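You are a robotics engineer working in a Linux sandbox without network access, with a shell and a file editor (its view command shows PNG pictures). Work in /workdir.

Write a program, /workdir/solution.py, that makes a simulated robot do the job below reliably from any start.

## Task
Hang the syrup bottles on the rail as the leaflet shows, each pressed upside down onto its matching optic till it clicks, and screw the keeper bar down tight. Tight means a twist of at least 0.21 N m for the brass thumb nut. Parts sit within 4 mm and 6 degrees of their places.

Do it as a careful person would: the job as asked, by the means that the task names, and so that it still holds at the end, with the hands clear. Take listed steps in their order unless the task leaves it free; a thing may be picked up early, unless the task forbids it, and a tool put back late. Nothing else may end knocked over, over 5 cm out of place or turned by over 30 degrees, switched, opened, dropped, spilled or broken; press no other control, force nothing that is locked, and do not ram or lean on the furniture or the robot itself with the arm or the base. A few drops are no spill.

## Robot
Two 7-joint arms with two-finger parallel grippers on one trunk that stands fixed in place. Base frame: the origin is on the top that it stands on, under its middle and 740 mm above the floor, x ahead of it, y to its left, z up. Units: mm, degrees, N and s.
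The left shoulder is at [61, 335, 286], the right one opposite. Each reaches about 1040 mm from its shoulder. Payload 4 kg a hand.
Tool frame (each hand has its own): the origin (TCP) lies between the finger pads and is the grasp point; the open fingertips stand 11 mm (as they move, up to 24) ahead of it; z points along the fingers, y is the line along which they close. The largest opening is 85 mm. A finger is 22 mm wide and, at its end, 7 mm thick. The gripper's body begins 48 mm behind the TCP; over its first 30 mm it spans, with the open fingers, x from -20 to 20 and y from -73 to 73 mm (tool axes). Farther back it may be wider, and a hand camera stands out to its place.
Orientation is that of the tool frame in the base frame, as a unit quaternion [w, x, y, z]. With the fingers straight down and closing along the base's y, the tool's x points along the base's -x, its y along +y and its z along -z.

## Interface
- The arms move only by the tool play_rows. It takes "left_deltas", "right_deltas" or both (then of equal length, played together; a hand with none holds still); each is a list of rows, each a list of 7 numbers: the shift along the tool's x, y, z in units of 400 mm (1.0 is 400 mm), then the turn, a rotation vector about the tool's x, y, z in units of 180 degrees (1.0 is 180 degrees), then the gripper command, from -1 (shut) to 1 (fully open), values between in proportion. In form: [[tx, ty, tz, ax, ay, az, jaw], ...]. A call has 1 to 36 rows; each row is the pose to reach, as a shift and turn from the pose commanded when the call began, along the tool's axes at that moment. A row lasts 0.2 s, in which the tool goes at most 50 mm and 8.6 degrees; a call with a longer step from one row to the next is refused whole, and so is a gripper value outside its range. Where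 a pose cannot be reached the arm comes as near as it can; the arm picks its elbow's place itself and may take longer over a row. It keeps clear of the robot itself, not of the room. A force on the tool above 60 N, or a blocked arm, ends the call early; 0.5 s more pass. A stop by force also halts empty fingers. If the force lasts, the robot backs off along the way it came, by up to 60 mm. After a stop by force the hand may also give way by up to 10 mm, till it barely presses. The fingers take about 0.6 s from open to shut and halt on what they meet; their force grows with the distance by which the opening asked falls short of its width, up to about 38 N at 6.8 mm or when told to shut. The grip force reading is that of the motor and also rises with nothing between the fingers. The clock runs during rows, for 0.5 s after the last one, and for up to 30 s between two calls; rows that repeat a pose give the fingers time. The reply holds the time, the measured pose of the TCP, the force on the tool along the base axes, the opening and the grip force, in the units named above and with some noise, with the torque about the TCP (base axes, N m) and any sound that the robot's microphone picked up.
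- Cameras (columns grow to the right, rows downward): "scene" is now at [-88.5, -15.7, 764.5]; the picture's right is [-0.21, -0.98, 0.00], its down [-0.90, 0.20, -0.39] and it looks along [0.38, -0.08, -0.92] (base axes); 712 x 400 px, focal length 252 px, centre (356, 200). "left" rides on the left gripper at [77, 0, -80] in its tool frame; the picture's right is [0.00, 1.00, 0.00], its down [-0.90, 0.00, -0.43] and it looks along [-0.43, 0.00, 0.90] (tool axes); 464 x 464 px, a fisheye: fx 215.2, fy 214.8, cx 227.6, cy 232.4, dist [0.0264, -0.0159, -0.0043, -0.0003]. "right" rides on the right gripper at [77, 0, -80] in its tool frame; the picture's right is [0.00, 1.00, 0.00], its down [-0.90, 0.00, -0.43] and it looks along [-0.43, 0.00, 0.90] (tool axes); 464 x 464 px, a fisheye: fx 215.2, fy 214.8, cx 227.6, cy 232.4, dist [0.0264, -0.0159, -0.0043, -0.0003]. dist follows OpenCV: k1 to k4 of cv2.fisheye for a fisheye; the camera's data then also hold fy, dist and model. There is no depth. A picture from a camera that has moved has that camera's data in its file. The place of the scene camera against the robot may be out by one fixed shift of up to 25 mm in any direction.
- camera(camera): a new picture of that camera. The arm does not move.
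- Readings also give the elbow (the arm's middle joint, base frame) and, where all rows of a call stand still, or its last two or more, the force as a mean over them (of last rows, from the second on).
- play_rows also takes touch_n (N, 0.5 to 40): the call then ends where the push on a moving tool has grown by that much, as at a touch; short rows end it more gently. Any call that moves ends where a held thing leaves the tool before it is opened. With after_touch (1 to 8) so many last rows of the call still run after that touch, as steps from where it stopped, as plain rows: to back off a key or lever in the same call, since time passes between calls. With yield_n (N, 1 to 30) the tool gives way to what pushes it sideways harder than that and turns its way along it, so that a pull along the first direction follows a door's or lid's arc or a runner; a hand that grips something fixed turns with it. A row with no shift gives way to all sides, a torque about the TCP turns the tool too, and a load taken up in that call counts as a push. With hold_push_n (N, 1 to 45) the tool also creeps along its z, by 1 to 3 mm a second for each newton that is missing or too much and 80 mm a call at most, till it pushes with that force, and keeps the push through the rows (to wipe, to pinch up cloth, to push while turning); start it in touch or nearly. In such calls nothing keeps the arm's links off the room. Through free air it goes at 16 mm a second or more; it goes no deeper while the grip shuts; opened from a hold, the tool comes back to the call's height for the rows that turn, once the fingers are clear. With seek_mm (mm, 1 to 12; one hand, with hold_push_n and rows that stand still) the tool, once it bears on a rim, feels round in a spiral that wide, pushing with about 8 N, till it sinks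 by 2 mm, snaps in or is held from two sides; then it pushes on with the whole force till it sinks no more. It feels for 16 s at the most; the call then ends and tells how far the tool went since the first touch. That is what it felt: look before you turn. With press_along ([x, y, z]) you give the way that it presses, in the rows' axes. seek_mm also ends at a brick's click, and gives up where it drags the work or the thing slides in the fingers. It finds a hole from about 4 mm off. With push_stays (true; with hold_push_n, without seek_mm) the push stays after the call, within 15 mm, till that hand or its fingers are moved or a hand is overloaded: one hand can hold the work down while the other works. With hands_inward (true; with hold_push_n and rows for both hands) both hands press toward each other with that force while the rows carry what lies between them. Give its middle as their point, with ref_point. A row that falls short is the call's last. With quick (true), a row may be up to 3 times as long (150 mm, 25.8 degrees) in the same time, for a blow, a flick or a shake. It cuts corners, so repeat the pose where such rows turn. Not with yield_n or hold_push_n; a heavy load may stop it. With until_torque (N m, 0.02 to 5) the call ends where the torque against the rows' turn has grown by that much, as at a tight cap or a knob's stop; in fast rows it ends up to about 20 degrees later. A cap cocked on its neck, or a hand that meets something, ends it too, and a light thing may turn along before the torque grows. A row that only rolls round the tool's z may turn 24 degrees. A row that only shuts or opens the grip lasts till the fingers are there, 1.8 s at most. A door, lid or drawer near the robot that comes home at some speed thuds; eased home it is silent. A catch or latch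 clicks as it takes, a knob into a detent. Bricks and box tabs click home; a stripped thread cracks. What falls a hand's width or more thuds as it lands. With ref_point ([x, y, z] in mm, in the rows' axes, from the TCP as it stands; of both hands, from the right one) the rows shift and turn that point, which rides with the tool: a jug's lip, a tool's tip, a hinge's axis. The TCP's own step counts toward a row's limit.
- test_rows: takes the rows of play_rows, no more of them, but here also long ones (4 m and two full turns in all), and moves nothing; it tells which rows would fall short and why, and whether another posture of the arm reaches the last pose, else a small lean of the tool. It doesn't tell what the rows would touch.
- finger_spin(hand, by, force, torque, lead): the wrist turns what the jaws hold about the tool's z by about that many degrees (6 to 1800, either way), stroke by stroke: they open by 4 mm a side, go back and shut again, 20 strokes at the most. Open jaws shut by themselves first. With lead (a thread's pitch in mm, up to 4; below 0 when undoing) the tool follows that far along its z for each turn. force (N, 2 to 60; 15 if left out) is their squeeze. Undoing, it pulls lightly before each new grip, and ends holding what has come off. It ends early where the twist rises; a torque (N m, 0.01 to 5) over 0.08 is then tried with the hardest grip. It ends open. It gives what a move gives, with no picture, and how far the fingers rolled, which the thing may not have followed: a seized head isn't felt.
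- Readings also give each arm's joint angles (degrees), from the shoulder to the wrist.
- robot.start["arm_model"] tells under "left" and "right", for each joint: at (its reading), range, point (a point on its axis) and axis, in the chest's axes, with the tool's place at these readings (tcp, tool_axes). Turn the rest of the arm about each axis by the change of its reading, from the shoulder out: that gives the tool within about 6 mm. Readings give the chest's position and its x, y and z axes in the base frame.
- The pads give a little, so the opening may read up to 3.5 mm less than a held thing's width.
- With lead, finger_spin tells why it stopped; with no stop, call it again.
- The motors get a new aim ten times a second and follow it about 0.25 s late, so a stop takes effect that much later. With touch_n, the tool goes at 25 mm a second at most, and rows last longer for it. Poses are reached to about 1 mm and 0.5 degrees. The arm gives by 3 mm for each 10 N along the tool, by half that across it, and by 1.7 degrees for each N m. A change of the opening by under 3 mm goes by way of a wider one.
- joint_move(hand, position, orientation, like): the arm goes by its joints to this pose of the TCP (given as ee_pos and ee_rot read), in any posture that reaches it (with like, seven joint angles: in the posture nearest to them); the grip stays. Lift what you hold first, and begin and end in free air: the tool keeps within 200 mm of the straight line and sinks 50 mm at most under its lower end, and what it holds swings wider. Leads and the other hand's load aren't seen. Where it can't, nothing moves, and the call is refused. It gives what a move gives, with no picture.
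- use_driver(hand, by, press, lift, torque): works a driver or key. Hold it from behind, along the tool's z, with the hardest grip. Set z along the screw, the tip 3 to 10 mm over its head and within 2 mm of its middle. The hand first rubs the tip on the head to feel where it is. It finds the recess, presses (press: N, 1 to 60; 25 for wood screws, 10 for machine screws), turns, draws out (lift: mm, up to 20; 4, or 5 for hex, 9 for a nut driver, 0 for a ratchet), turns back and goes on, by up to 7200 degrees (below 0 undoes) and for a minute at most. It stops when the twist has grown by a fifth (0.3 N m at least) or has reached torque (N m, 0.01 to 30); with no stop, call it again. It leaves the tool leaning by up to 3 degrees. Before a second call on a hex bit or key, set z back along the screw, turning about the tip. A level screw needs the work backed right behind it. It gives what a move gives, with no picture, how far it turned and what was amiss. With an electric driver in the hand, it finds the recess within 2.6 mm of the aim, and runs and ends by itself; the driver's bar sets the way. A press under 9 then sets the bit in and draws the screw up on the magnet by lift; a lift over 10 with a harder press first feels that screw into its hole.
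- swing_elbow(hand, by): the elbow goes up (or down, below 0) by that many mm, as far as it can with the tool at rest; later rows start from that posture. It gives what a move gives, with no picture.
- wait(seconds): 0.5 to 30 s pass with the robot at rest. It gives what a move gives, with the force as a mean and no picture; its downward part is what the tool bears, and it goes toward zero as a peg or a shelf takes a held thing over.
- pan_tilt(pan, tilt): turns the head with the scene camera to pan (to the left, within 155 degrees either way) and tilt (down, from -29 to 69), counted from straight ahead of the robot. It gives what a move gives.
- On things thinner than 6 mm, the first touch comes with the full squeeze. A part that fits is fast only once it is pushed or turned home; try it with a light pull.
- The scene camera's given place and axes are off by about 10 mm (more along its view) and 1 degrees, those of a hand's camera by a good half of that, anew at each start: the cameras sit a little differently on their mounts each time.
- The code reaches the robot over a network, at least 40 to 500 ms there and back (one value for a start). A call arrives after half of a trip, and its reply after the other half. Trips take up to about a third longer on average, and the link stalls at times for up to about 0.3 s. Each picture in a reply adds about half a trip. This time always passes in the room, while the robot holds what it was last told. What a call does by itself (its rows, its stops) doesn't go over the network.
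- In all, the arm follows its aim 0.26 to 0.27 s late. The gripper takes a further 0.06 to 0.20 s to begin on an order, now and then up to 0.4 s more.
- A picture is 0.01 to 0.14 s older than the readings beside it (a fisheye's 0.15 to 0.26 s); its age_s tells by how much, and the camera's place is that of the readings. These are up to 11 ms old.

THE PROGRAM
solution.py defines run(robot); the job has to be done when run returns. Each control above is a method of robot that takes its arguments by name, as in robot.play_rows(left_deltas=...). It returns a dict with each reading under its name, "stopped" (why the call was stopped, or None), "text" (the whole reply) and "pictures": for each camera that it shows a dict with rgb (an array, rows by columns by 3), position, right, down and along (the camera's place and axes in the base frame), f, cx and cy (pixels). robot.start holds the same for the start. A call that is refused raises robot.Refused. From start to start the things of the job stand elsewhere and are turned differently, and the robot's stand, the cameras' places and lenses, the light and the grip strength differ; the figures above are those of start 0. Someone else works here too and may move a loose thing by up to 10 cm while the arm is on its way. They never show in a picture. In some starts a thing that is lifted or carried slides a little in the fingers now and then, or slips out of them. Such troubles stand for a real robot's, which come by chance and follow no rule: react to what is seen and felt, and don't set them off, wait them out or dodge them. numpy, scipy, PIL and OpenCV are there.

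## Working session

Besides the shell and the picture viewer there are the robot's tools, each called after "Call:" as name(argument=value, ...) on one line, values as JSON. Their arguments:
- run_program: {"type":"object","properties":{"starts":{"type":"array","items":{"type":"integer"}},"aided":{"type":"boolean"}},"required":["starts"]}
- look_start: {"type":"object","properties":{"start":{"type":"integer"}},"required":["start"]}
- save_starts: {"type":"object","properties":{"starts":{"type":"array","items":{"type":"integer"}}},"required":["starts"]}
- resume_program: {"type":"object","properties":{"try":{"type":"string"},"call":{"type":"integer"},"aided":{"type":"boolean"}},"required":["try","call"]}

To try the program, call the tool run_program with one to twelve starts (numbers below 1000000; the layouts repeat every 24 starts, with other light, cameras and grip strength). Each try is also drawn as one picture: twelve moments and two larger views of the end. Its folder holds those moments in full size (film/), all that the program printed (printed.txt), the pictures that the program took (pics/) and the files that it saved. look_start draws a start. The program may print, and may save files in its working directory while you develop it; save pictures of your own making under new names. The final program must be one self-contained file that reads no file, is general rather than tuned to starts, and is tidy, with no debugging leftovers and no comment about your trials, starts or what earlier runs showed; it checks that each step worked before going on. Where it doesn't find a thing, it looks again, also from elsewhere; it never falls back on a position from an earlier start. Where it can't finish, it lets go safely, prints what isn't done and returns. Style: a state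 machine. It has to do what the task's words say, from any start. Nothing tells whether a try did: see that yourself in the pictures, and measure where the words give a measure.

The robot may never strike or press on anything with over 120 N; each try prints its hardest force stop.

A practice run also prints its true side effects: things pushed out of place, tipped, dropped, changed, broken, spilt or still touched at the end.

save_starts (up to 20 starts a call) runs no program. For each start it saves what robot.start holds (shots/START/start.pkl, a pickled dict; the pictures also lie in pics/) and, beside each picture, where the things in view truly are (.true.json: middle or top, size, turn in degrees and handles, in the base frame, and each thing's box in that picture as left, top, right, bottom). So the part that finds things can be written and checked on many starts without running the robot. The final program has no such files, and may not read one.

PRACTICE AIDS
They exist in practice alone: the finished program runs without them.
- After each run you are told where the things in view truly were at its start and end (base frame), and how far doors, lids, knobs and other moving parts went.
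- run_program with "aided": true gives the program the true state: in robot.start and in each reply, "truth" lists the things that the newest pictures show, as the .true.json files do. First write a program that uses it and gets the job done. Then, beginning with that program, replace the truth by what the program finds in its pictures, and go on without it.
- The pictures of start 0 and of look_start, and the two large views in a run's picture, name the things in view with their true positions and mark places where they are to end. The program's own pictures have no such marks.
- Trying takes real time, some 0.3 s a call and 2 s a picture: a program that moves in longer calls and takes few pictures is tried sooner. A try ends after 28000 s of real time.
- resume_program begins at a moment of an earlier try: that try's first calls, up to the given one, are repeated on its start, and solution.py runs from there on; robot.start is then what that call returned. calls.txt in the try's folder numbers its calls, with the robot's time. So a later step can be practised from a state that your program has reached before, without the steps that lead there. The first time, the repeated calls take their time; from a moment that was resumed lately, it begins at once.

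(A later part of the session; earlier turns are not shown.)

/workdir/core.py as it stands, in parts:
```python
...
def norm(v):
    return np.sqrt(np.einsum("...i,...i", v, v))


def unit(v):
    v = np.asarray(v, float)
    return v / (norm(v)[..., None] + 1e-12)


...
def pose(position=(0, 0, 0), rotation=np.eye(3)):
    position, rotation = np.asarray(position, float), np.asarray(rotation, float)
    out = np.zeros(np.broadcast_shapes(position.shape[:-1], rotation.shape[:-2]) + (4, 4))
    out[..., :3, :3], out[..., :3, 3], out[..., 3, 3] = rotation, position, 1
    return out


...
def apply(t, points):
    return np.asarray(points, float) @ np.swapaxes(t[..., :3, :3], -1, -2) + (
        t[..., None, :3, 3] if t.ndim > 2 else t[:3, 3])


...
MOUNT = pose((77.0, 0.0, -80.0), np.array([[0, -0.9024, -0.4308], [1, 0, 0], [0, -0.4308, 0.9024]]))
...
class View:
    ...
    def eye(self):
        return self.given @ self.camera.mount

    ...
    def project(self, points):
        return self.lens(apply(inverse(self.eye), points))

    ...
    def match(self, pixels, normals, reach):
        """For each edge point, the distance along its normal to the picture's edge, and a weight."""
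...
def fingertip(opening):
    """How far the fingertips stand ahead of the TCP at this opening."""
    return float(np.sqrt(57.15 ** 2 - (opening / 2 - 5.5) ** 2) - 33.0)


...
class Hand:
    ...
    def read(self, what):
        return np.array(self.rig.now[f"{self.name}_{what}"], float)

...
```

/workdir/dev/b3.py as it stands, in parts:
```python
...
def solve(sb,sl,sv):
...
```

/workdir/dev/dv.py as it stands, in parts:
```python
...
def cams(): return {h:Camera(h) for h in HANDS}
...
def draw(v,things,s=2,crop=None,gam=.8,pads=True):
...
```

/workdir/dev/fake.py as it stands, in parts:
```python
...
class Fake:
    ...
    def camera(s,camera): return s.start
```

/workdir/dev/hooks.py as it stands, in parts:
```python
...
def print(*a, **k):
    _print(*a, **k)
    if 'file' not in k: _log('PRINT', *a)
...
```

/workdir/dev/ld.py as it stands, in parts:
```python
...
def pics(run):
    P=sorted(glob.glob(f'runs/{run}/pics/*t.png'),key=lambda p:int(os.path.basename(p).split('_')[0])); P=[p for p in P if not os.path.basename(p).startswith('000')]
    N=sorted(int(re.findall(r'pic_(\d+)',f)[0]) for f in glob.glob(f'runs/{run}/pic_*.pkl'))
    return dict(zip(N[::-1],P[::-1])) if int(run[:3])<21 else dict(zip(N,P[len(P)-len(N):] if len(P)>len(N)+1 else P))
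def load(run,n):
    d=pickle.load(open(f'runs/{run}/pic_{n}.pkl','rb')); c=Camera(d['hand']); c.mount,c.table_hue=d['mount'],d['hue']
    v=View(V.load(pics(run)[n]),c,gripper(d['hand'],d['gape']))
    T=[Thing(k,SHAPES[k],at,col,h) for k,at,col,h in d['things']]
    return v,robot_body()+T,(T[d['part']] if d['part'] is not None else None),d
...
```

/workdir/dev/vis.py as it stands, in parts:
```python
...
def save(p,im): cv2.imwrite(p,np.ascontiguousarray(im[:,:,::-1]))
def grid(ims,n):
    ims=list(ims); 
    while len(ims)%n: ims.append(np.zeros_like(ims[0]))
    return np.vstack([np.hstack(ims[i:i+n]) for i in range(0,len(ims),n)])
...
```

View /workdir/v/a.png

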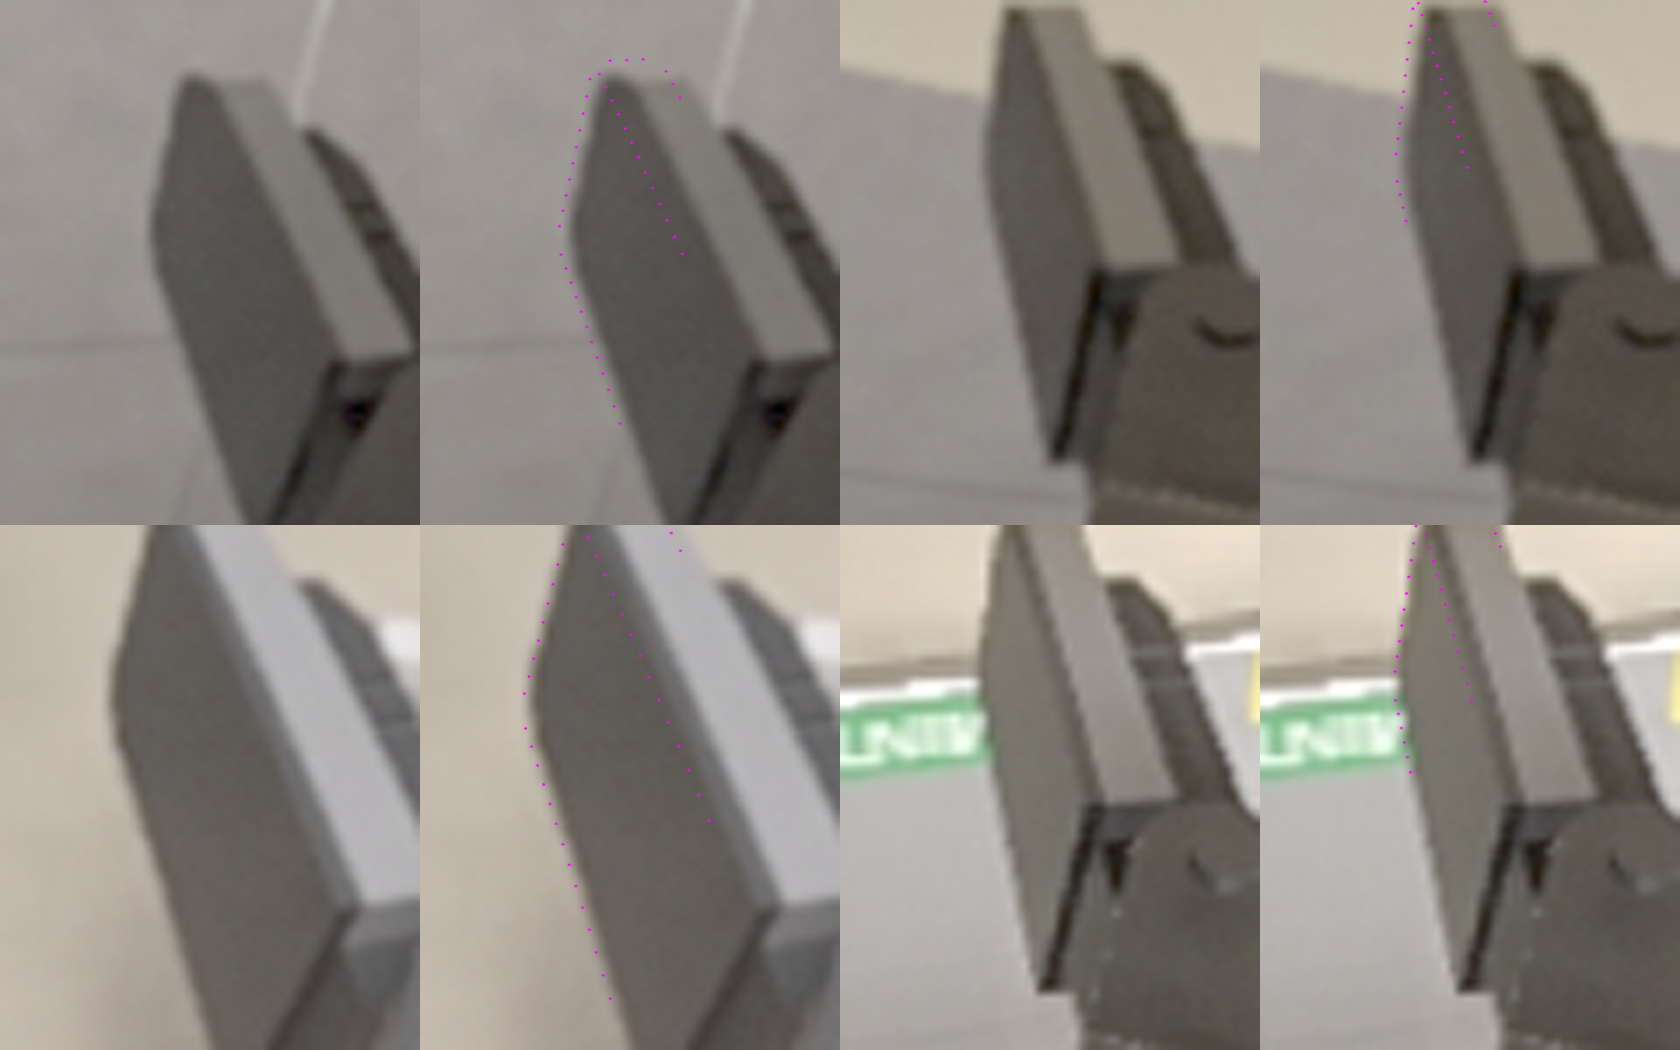

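```bash
cd /workdir; export OMP_NUM_THREADS=1; cat > dev/s4.py <<'E'
from dev.ld import *
import sys
def padlines(h,t,p):
    x0,x1,a,b,c,d,e=p; L={}
    for s in (1,-1):
        y0,y1,y2=s*(h+a),s*(h+b),s*(h+c); z1,z0=t+d,t+e
        L['tip',s]=((x0,y0,z1),(x1,y0,z1)); L['low',s]=((x0,y0,z1),(x0,y0,z0)); L['rub',s]=((x1,y1,z1),(x1,y1,z0)); L['out',s]=((x1,y2,z1),(x1,y2,z0))
        L['toptip',s]=((x1,y0,z1),(x1,y2,z1)); L['topbase',s]=((x1,y1,z0),(x1,y2,z0)); L['base',s]=((x0,y0,z0),(x1,y0,z0))
    return L
def pts(v,A,B):
    A,B=np.array(A,float),np.array(B,float); n=max(4,int(norm(B-A)/1.5)); P=A+(B-A)*np.linspace(.2,.8,n)[:,None]
    px=v.project(apply(v.tool,P)); st=v.project(apply(v.tool,P+.2*unit(B-A)))-px
    return px,unit(st[:,::-1]*[1,-1])
if __name__=='__main__':
    VS=[]
    for f in sorted(glob.glob('dev/scenes/ref_*.pkl')):
        run=f[15:-4]; C,_=pickle.load(open(f,'rb'))
        for n in sorted(pics(run))[:6]:
            v,T,p,d=load(run,n); v.camera.mount=C[v.hand][0]; VS.append((run,v,d['gape']))
    p=np.array([-11,11,0.3,1.3,7.3,-2,-39.])
    for reach in (4,3,2,2,1.5,1.5):
        H=np.eye(7)*1e-3; g=np.zeros(7); R={}
        for run,v,gape in VS:
            L=padlines(gape/2,fingertip(gape),p)
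            for k,(A,B) in L.items():
                px,nr=pts(v,A,B); miss,w=v.match(px,nr,reach); w=w/(1+(miss/(.3*reach))**2)
                J=np.column_stack([((pts(v,*padlines(gape/2,fingertip(gape),p+.001*e)[k])[0]-px)*nr).sum(1)/.001 for e in np.eye(7)])
                H+=J.T@(J*w[:,None]); g+=J.T@(w*miss); R.setdefault(k,[]).append((np.sum(w*miss)/(w.sum()+1e-9),w.mean()))
        p=p+np.linalg.solve(H+np.diag([50,50,0,0,0,0,0]),g); print(p)
    for k,r in R.items(): r=np.array(r); print(k,'mean %.2f sd %.2f w %.2f'%(r[:,0].mean(),r[:,0].std(),r[:,1].mean()))
    ims=[]
    for run,v,gape in VS[::6][:8]:
        c=v.project(apply(v.tool,[0,gape/2+3,-8])).astype(int); cr=(c[0]-35,c[1]-45,c[0]+45,c[1]+65); im=draw(v,[],5,cr,.5,False)
        for k,(A,B) in padlines(gape/2,fingertip(gape),p).items():
            for q in (pts(v,A,B)[0]-cr[:2]+.5)*5-.5: cv2.circle(im,(int(q[0]*16),int(q[1]*16)),16,(255,0,255),-1,cv2.LINE_AA,4)
        ims.append(im)
    V.save('v/a.png',V.grid(ims,4))
E
python -m dev.s4
```

```text
[-11.21  10.02   0.32   2.11   7.79  -0.9  -38.47]
[-11.48   9.26   0.43   2.67   8.21  -0.11 -38.12]
[-11.66   8.74   0.5    3.02   8.53   0.38 -37.93]
[-11.86   8.29   0.6    3.34   8.81   0.77 -37.73]
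[-12.01   7.98   0.67   3.54   9.01   1.04 -37.6 ]
[-12.19   7.71   0.75   3.73   9.18   1.28 -37.47]
('tip', 1) mean -0.17 sd 0.72 w 0.49
('low', 1) mean 0.23 sd 0.70 w 0.40
('rub', 1) mean 0.43 sd 0.66 w 0.44
('out', 1) mean 0.09 sd 0.63 w 0.44
('toptip', 1) mean -0.26 sd 0.87 w 0.39
('topbase', 1) mean -0.03 sd 0.55 w 0.19
('base', 1) mean 0.13 sd 0.82 w 0.29
('tip', -1) mean -0.48 sd 0.74 w 0.45
('low', -1) mean 0.25 sd 0.93 w 0.41
('rub', -1) mean 0.06 sd 0.90 w 0.38
('out', -1) mean 0.18 sd 0.77 w 0.30
('toptip', -1) mean 0.36 sd 0.68 w 0.34
('topbase', -1) mean -0.12 sd 0.61 w 0.20
('base', -1) mean 0.02 sd 0.68 w 0.26
```

View /workdir/v/a.png

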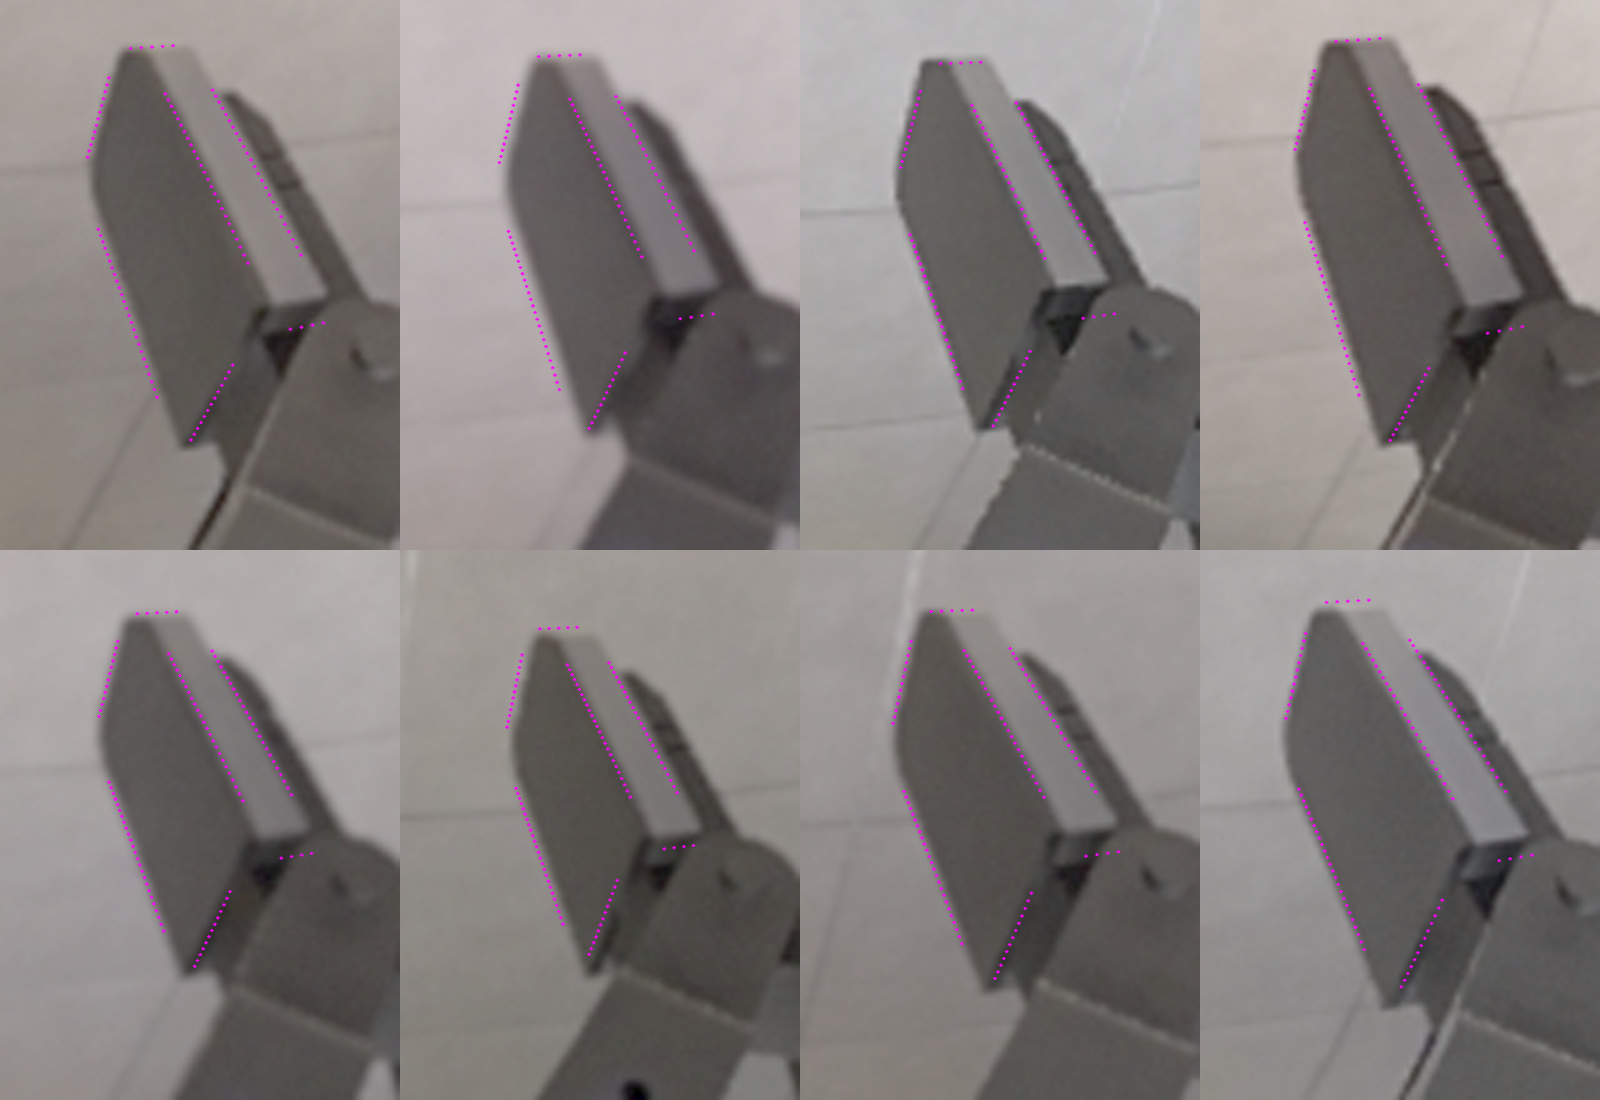

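```bash
cd /workdir; export OMP_NUM_THREADS=1; cat > dev/s5.py <<'E'
from dev.s4 import *
VS=[]
for f in sorted(glob.glob('dev/scenes/ref_*.pkl')):
    run=f[15:-4]; C,_=pickle.load(open(f,'rb')); K=cams()
    for h in K: K[h].mount=C[h][0]
    for n in sorted(pics(run))[:6]:
        v,T,p,d=load(run,n); v.camera=K[v.hand]; VS.append((run,v,d['gape']))
CS=list({v.camera:None for _,v,_ in VS}); gone=np.zeros((len(CS),3))
p=np.array([-11,11,0.0,1.0,7.3,-2,-39.]); N=7+3*len(CS)
for reach in (3,3,2,2,2,1.5,1.5,1.5):
    H=np.diag(np.r_[1e6,1e6,[1e-3]*5,[1.]*(N-7)]); g=np.r_[np.zeros(7),-gone.ravel()]; R={}
    for run,v,gape in VS:
        L=padlines(gape/2,fingertip(gape),p); i=CS.index(v.camera)
        for k,(A,B) in L.items():
            px,nr=pts(v,A,B); miss,w=v.match(px,nr,reach); w=w/(1+(miss/(.3*reach))**2)
            J=np.zeros((len(px),N))
            J[:,:7]=np.column_stack([((pts(v,*padlines(gape/2,fingertip(gape),p+.001*e)[k])[0]-px)*nr).sum(1)/.001 for e in np.eye(7)])
            J[:,7+3*i:10+3*i]=np.column_stack([((pts(v,A-.001*e,B-.001*e)[0]-px)*nr).sum(1)/.001 for e in np.eye(3)])
            H+=J.T@(J*w[:,None]); g+=J.T@(w*miss); R.setdefault(k,[]).append((np.sum(w*miss)/(w.sum()+1e-9),w.mean()))
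    x=np.linalg.solve(H,g); p=p+x[:7]; gone+=x[7:].reshape(-1,3); print(p,gone.mean(0),gone.std(0))
    for c,s in zip(CS,x[7:].reshape(-1,3)): c.mount=c.mount@pose(s@MOUNT[:3,:3])
print(gone.T)
for k,r in R.items(): r=np.array(r); print(k,'mean %.2f sd %.2f w %.2f'%(r[:,0].mean(),r[:,0].std(),r[:,1].mean()))
ims=[]
for run,v,gape in VS[::6][:8]:
    c=v.project(apply(v.tool,[0,gape/2+3,-8])).astype(int); cr=(c[0]-35,c[1]-45,c[0]+45,c[1]+65); im=draw(v,[],5,cr,.5,False)
    for k,(A,B) in padlines(gape/2,fingertip(gape),p).items():
        for q in (pts(v,A,B)[0]-cr[:2]+.5)*5-.5: cv2.circle(im,(int(q[0]*16),int(q[1]*16)),16,(255,0,255),-1,cv2.LINE_AA,4)
    ims.append(im)
V.save('v/a.png',V.grid(ims,4))
E
python -m dev.s5
```

```text
[-11.    11.     1.07   2.83   8.44   0.91 -37.49] [ 2.09 -0.08 -0.  ] [0.29 0.3  0.5 ]
[-11.    11.     1.32   3.24   8.55   1.8  -37.05] [ 2.59 -0.13 -0.  ] [0.45 0.44 0.73]
[-11.    11.     0.85   2.56   7.76   0.96 -37.68] [ 1.57 -0.13  0.  ] [0.48 0.48 0.77]
[-11.    11.     0.51   2.08   7.21   0.44 -38.11] [ 0.85 -0.13  0.  ] [0.51 0.5  0.78]
[-11.    11.     0.32   1.81   6.91   0.21 -38.34] [ 0.45 -0.12  0.  ] [0.52 0.51 0.8 ]
[-11.    11.     0.2    1.63   6.7    0.08 -38.5 ] [ 0.18 -0.12  0.  ] [0.51 0.51 0.81]
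[-11.    11.     0.18   1.6    6.67   0.18 -38.53] [ 0.13 -0.12 -0.  ] [0.51 0.52 0.82]
[-11.    11.     0.18   1.6    6.68   0.31 -38.53] [ 0.14 -0.12 -0.  ] [0.5  0.52 0.83]
[[-0.07 -0.34  0.21  1.31 -0.46 -0.33  0.33  0.66  0.04  0.7  -0.62 -0.45  0.14  0.19  0.65  0.2 ]
 [-0.49  0.16 -1.04  0.81  0.41  0.85 -0.67  0.02  0.01 -0.9  -0.29 -0.11 -0.26 -0.03  0.08 -0.46]
 [ 0.17  0.12 -0.96  0.66 -0.05  2.09 -0.45  0.37 -1.25 -1.24  0.65  0.21  0.53 -0.96 -0.05  0.18]]
('tip', 1) mean -0.03 sd 0.59 w 0.42
('low', 1) mean -0.03 sd 0.07 w 0.89
('rub', 1) mean 0.02 sd 0.05 w 0.97
('out', 1) mean -0.09 sd 0.38 w 0.86
('toptip', 1) mean 0.13 sd 0.71 w 0.03
('topbase', 1) mean -0.04 sd 0.60 w 0.47
('base', 1) mean 0.05 sd 0.31 w 0.54
('tip', -1) mean 0.09 sd 0.51 w 0.48
('low', -1) mean -0.07 sd 0.20 w 0.87
('rub', -1) mean 0.02 sd 0.07 w 0.90
('out', -1) mean -0.03 sd 0.28 w 0.86
('toptip', -1) mean -0.02 sd 0.71 w 0.07
('topbase', -1) mean 0.06 sd 0.57 w 0.40
('base', -1) mean -0.07 sd 0.40 w 0.47
```

View /workdir/v/a.png

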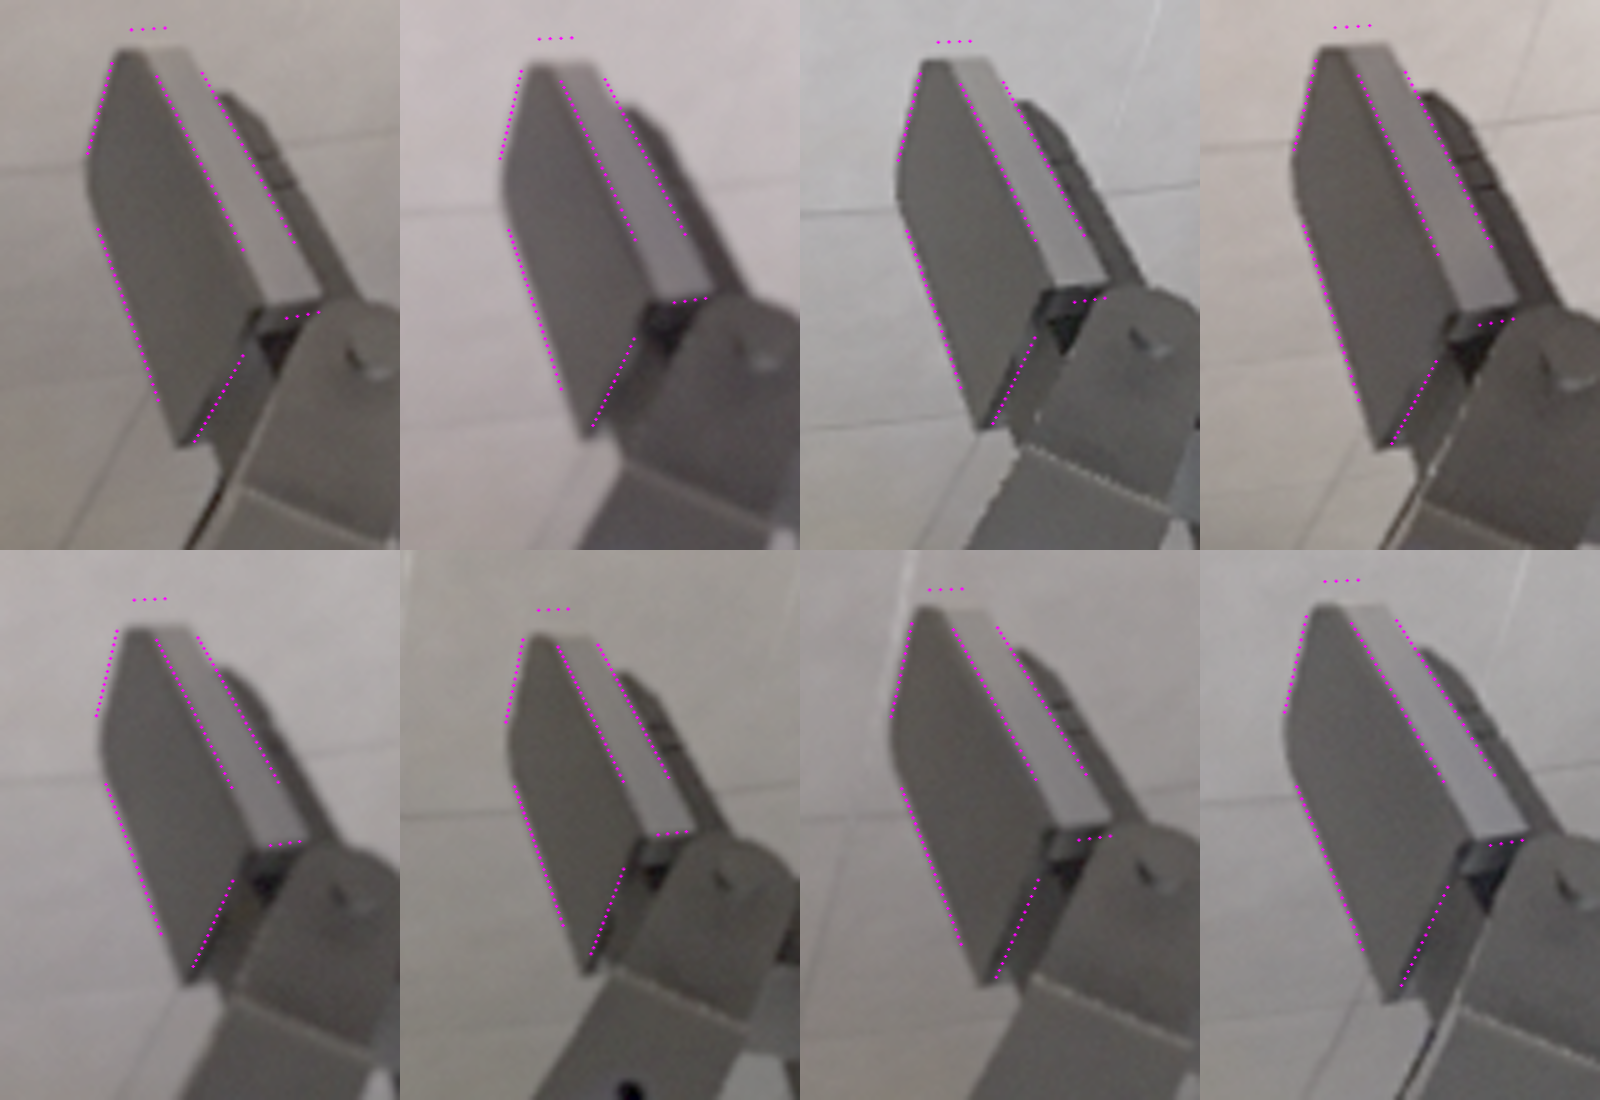

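```bash
cd /workdir; export OMP_NUM_THREADS=1; python - <<'E'
s=open('dev/s4.py').read()
a,b=s.index('def padlines'),s.index('def pts')
s=s[:a]+'''def padlines(h,t,p):
    a,b,c,d1,d2,e1,e2=p; L={}; x0,x1=-11,11
    for s in (1,-1):
        y0,y1,y2=s*(h+a),s*(h+b),s*(h+c)
        L['tip',s]=((x0,y0,t+d2),(x1,y0,t+d1)); L['low',s]=((x0,y0,t),(x0,y0,t-38)); L['rub',s]=((x1,y1,t),(x1,y1,t-38)); L['out',s]=((x1,y2,t),(x1,y2,t-38))
        L['toptip',s]=((x1,y0,t+d1),(x1,y2,t+d1)); L['topbase',s]=((x1,y1,t+e1),(x1,y2,t+e1)); L['base',s]=((x0,y0,t+e2),(x1,y0,t+e1))
    return L
'''+s[b:]
open('dev/s4.py','w').write(s)
s=open('dev/s5.py').read()
s=s.replace("[-11,11,0.0,1.0,7.3,-2,-39.]","[0.15,1.55,6.65,-3.,1.,-37.3,-38.]").replace("1e6,1e6,[1e-3]*5","[1e-3]*7").replace("[1.]*(N-7)","[4.]*(N-7)").replace("-gone.ravel()","-4*gone.ravel()").replace("(3,3,2,2,2,1.5,1.5,1.5)","(2,2,2,2,1.5,1.5,1.5,1.5,1.5)")
open('dev/s5.py','w').write(s)
E
python -m dev.s5
```

```text
[  0.3    1.81   6.92  -2.62   1.95 -37.08 -37.83] [ 0.33 -0.11  0.  ] [0.33 0.31 0.4 ]
[  0.33   1.86   6.96  -2.58   2.25 -37.07 -37.37] [ 0.4  -0.16  0.  ] [0.4  0.43 0.62]
[  0.33   1.85   6.95  -2.62   2.34 -37.14 -37.06] [ 0.39 -0.18  0.  ] [0.42 0.45 0.78]
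[  0.33   1.84   6.95  -2.66   2.39 -37.19 -37.02] [ 0.38 -0.18  0.  ] [0.43 0.45 0.87]
[  0.29   1.78   6.88  -2.82   2.35 -37.28 -37.05] [ 0.28 -0.18  0.  ] [0.43 0.45 0.9 ]
[  0.29   1.77   6.87  -2.86   2.37 -37.29 -37.06] [ 0.28 -0.19  0.  ] [0.43 0.45 0.92]
[  0.29   1.77   6.87  -2.88   2.38 -37.29 -37.06] [ 0.27 -0.19  0.  ] [0.43 0.45 0.93]
[  0.29   1.77   6.87  -2.9    2.38 -37.29 -37.06] [ 0.27 -0.19  0.  ] [0.43 0.45 0.93]
[  0.28   1.77   6.87  -2.9    2.38 -37.3  -37.07] [ 0.27 -0.19  0.  ] [0.43 0.45 0.94]
[[ 0.18 -0.09  0.48 -0.29 -0.22 -0.08  0.56  0.89  0.31  0.99 -0.34 -0.23  0.38  0.46  0.88  0.44]
 [-0.5   0.16 -1.02 -0.22  0.4   0.82 -0.65 -0.01 -0.   -0.9  -0.28 -0.13 -0.26 -0.01  0.05 -0.47]
 [-0.4  -0.78 -0.44  0.77 -0.85  2.82 -0.97 -0.43 -0.23 -0.26  1.54 -0.26 -0.31  0.05 -0.07 -0.18]]
('tip', 1) mean 0.11 sd 0.06 w 0.41
('low', 1) mean -0.01 sd 0.08 w 0.89
('rub', 1) mean 0.02 sd 0.05 w 0.92
('out', 1) mean -0.02 sd 0.08 w 0.86
('toptip', 1) mean -0.37 sd 0.51 w 0.54
('topbase', 1) mean -0.08 sd 0.26 w 0.84
('base', 1) mean -0.09 sd 0.16 w 0.81
('tip', -1) mean -0.04 sd 0.26 w 0.41
('low', -1) mean -0.10 sd 0.20 w 0.85
('rub', -1) mean 0.01 sd 0.05 w 0.91
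('out', -1) mean -0.02 sd 0.20 w 0.86
('toptip', -1) mean 0.37 sd 0.52 w 0.59
('topbase', -1) mean -0.06 sd 0.19 w 0.80
('base', -1) mean -0.07 sd 0.10 w 0.76
```

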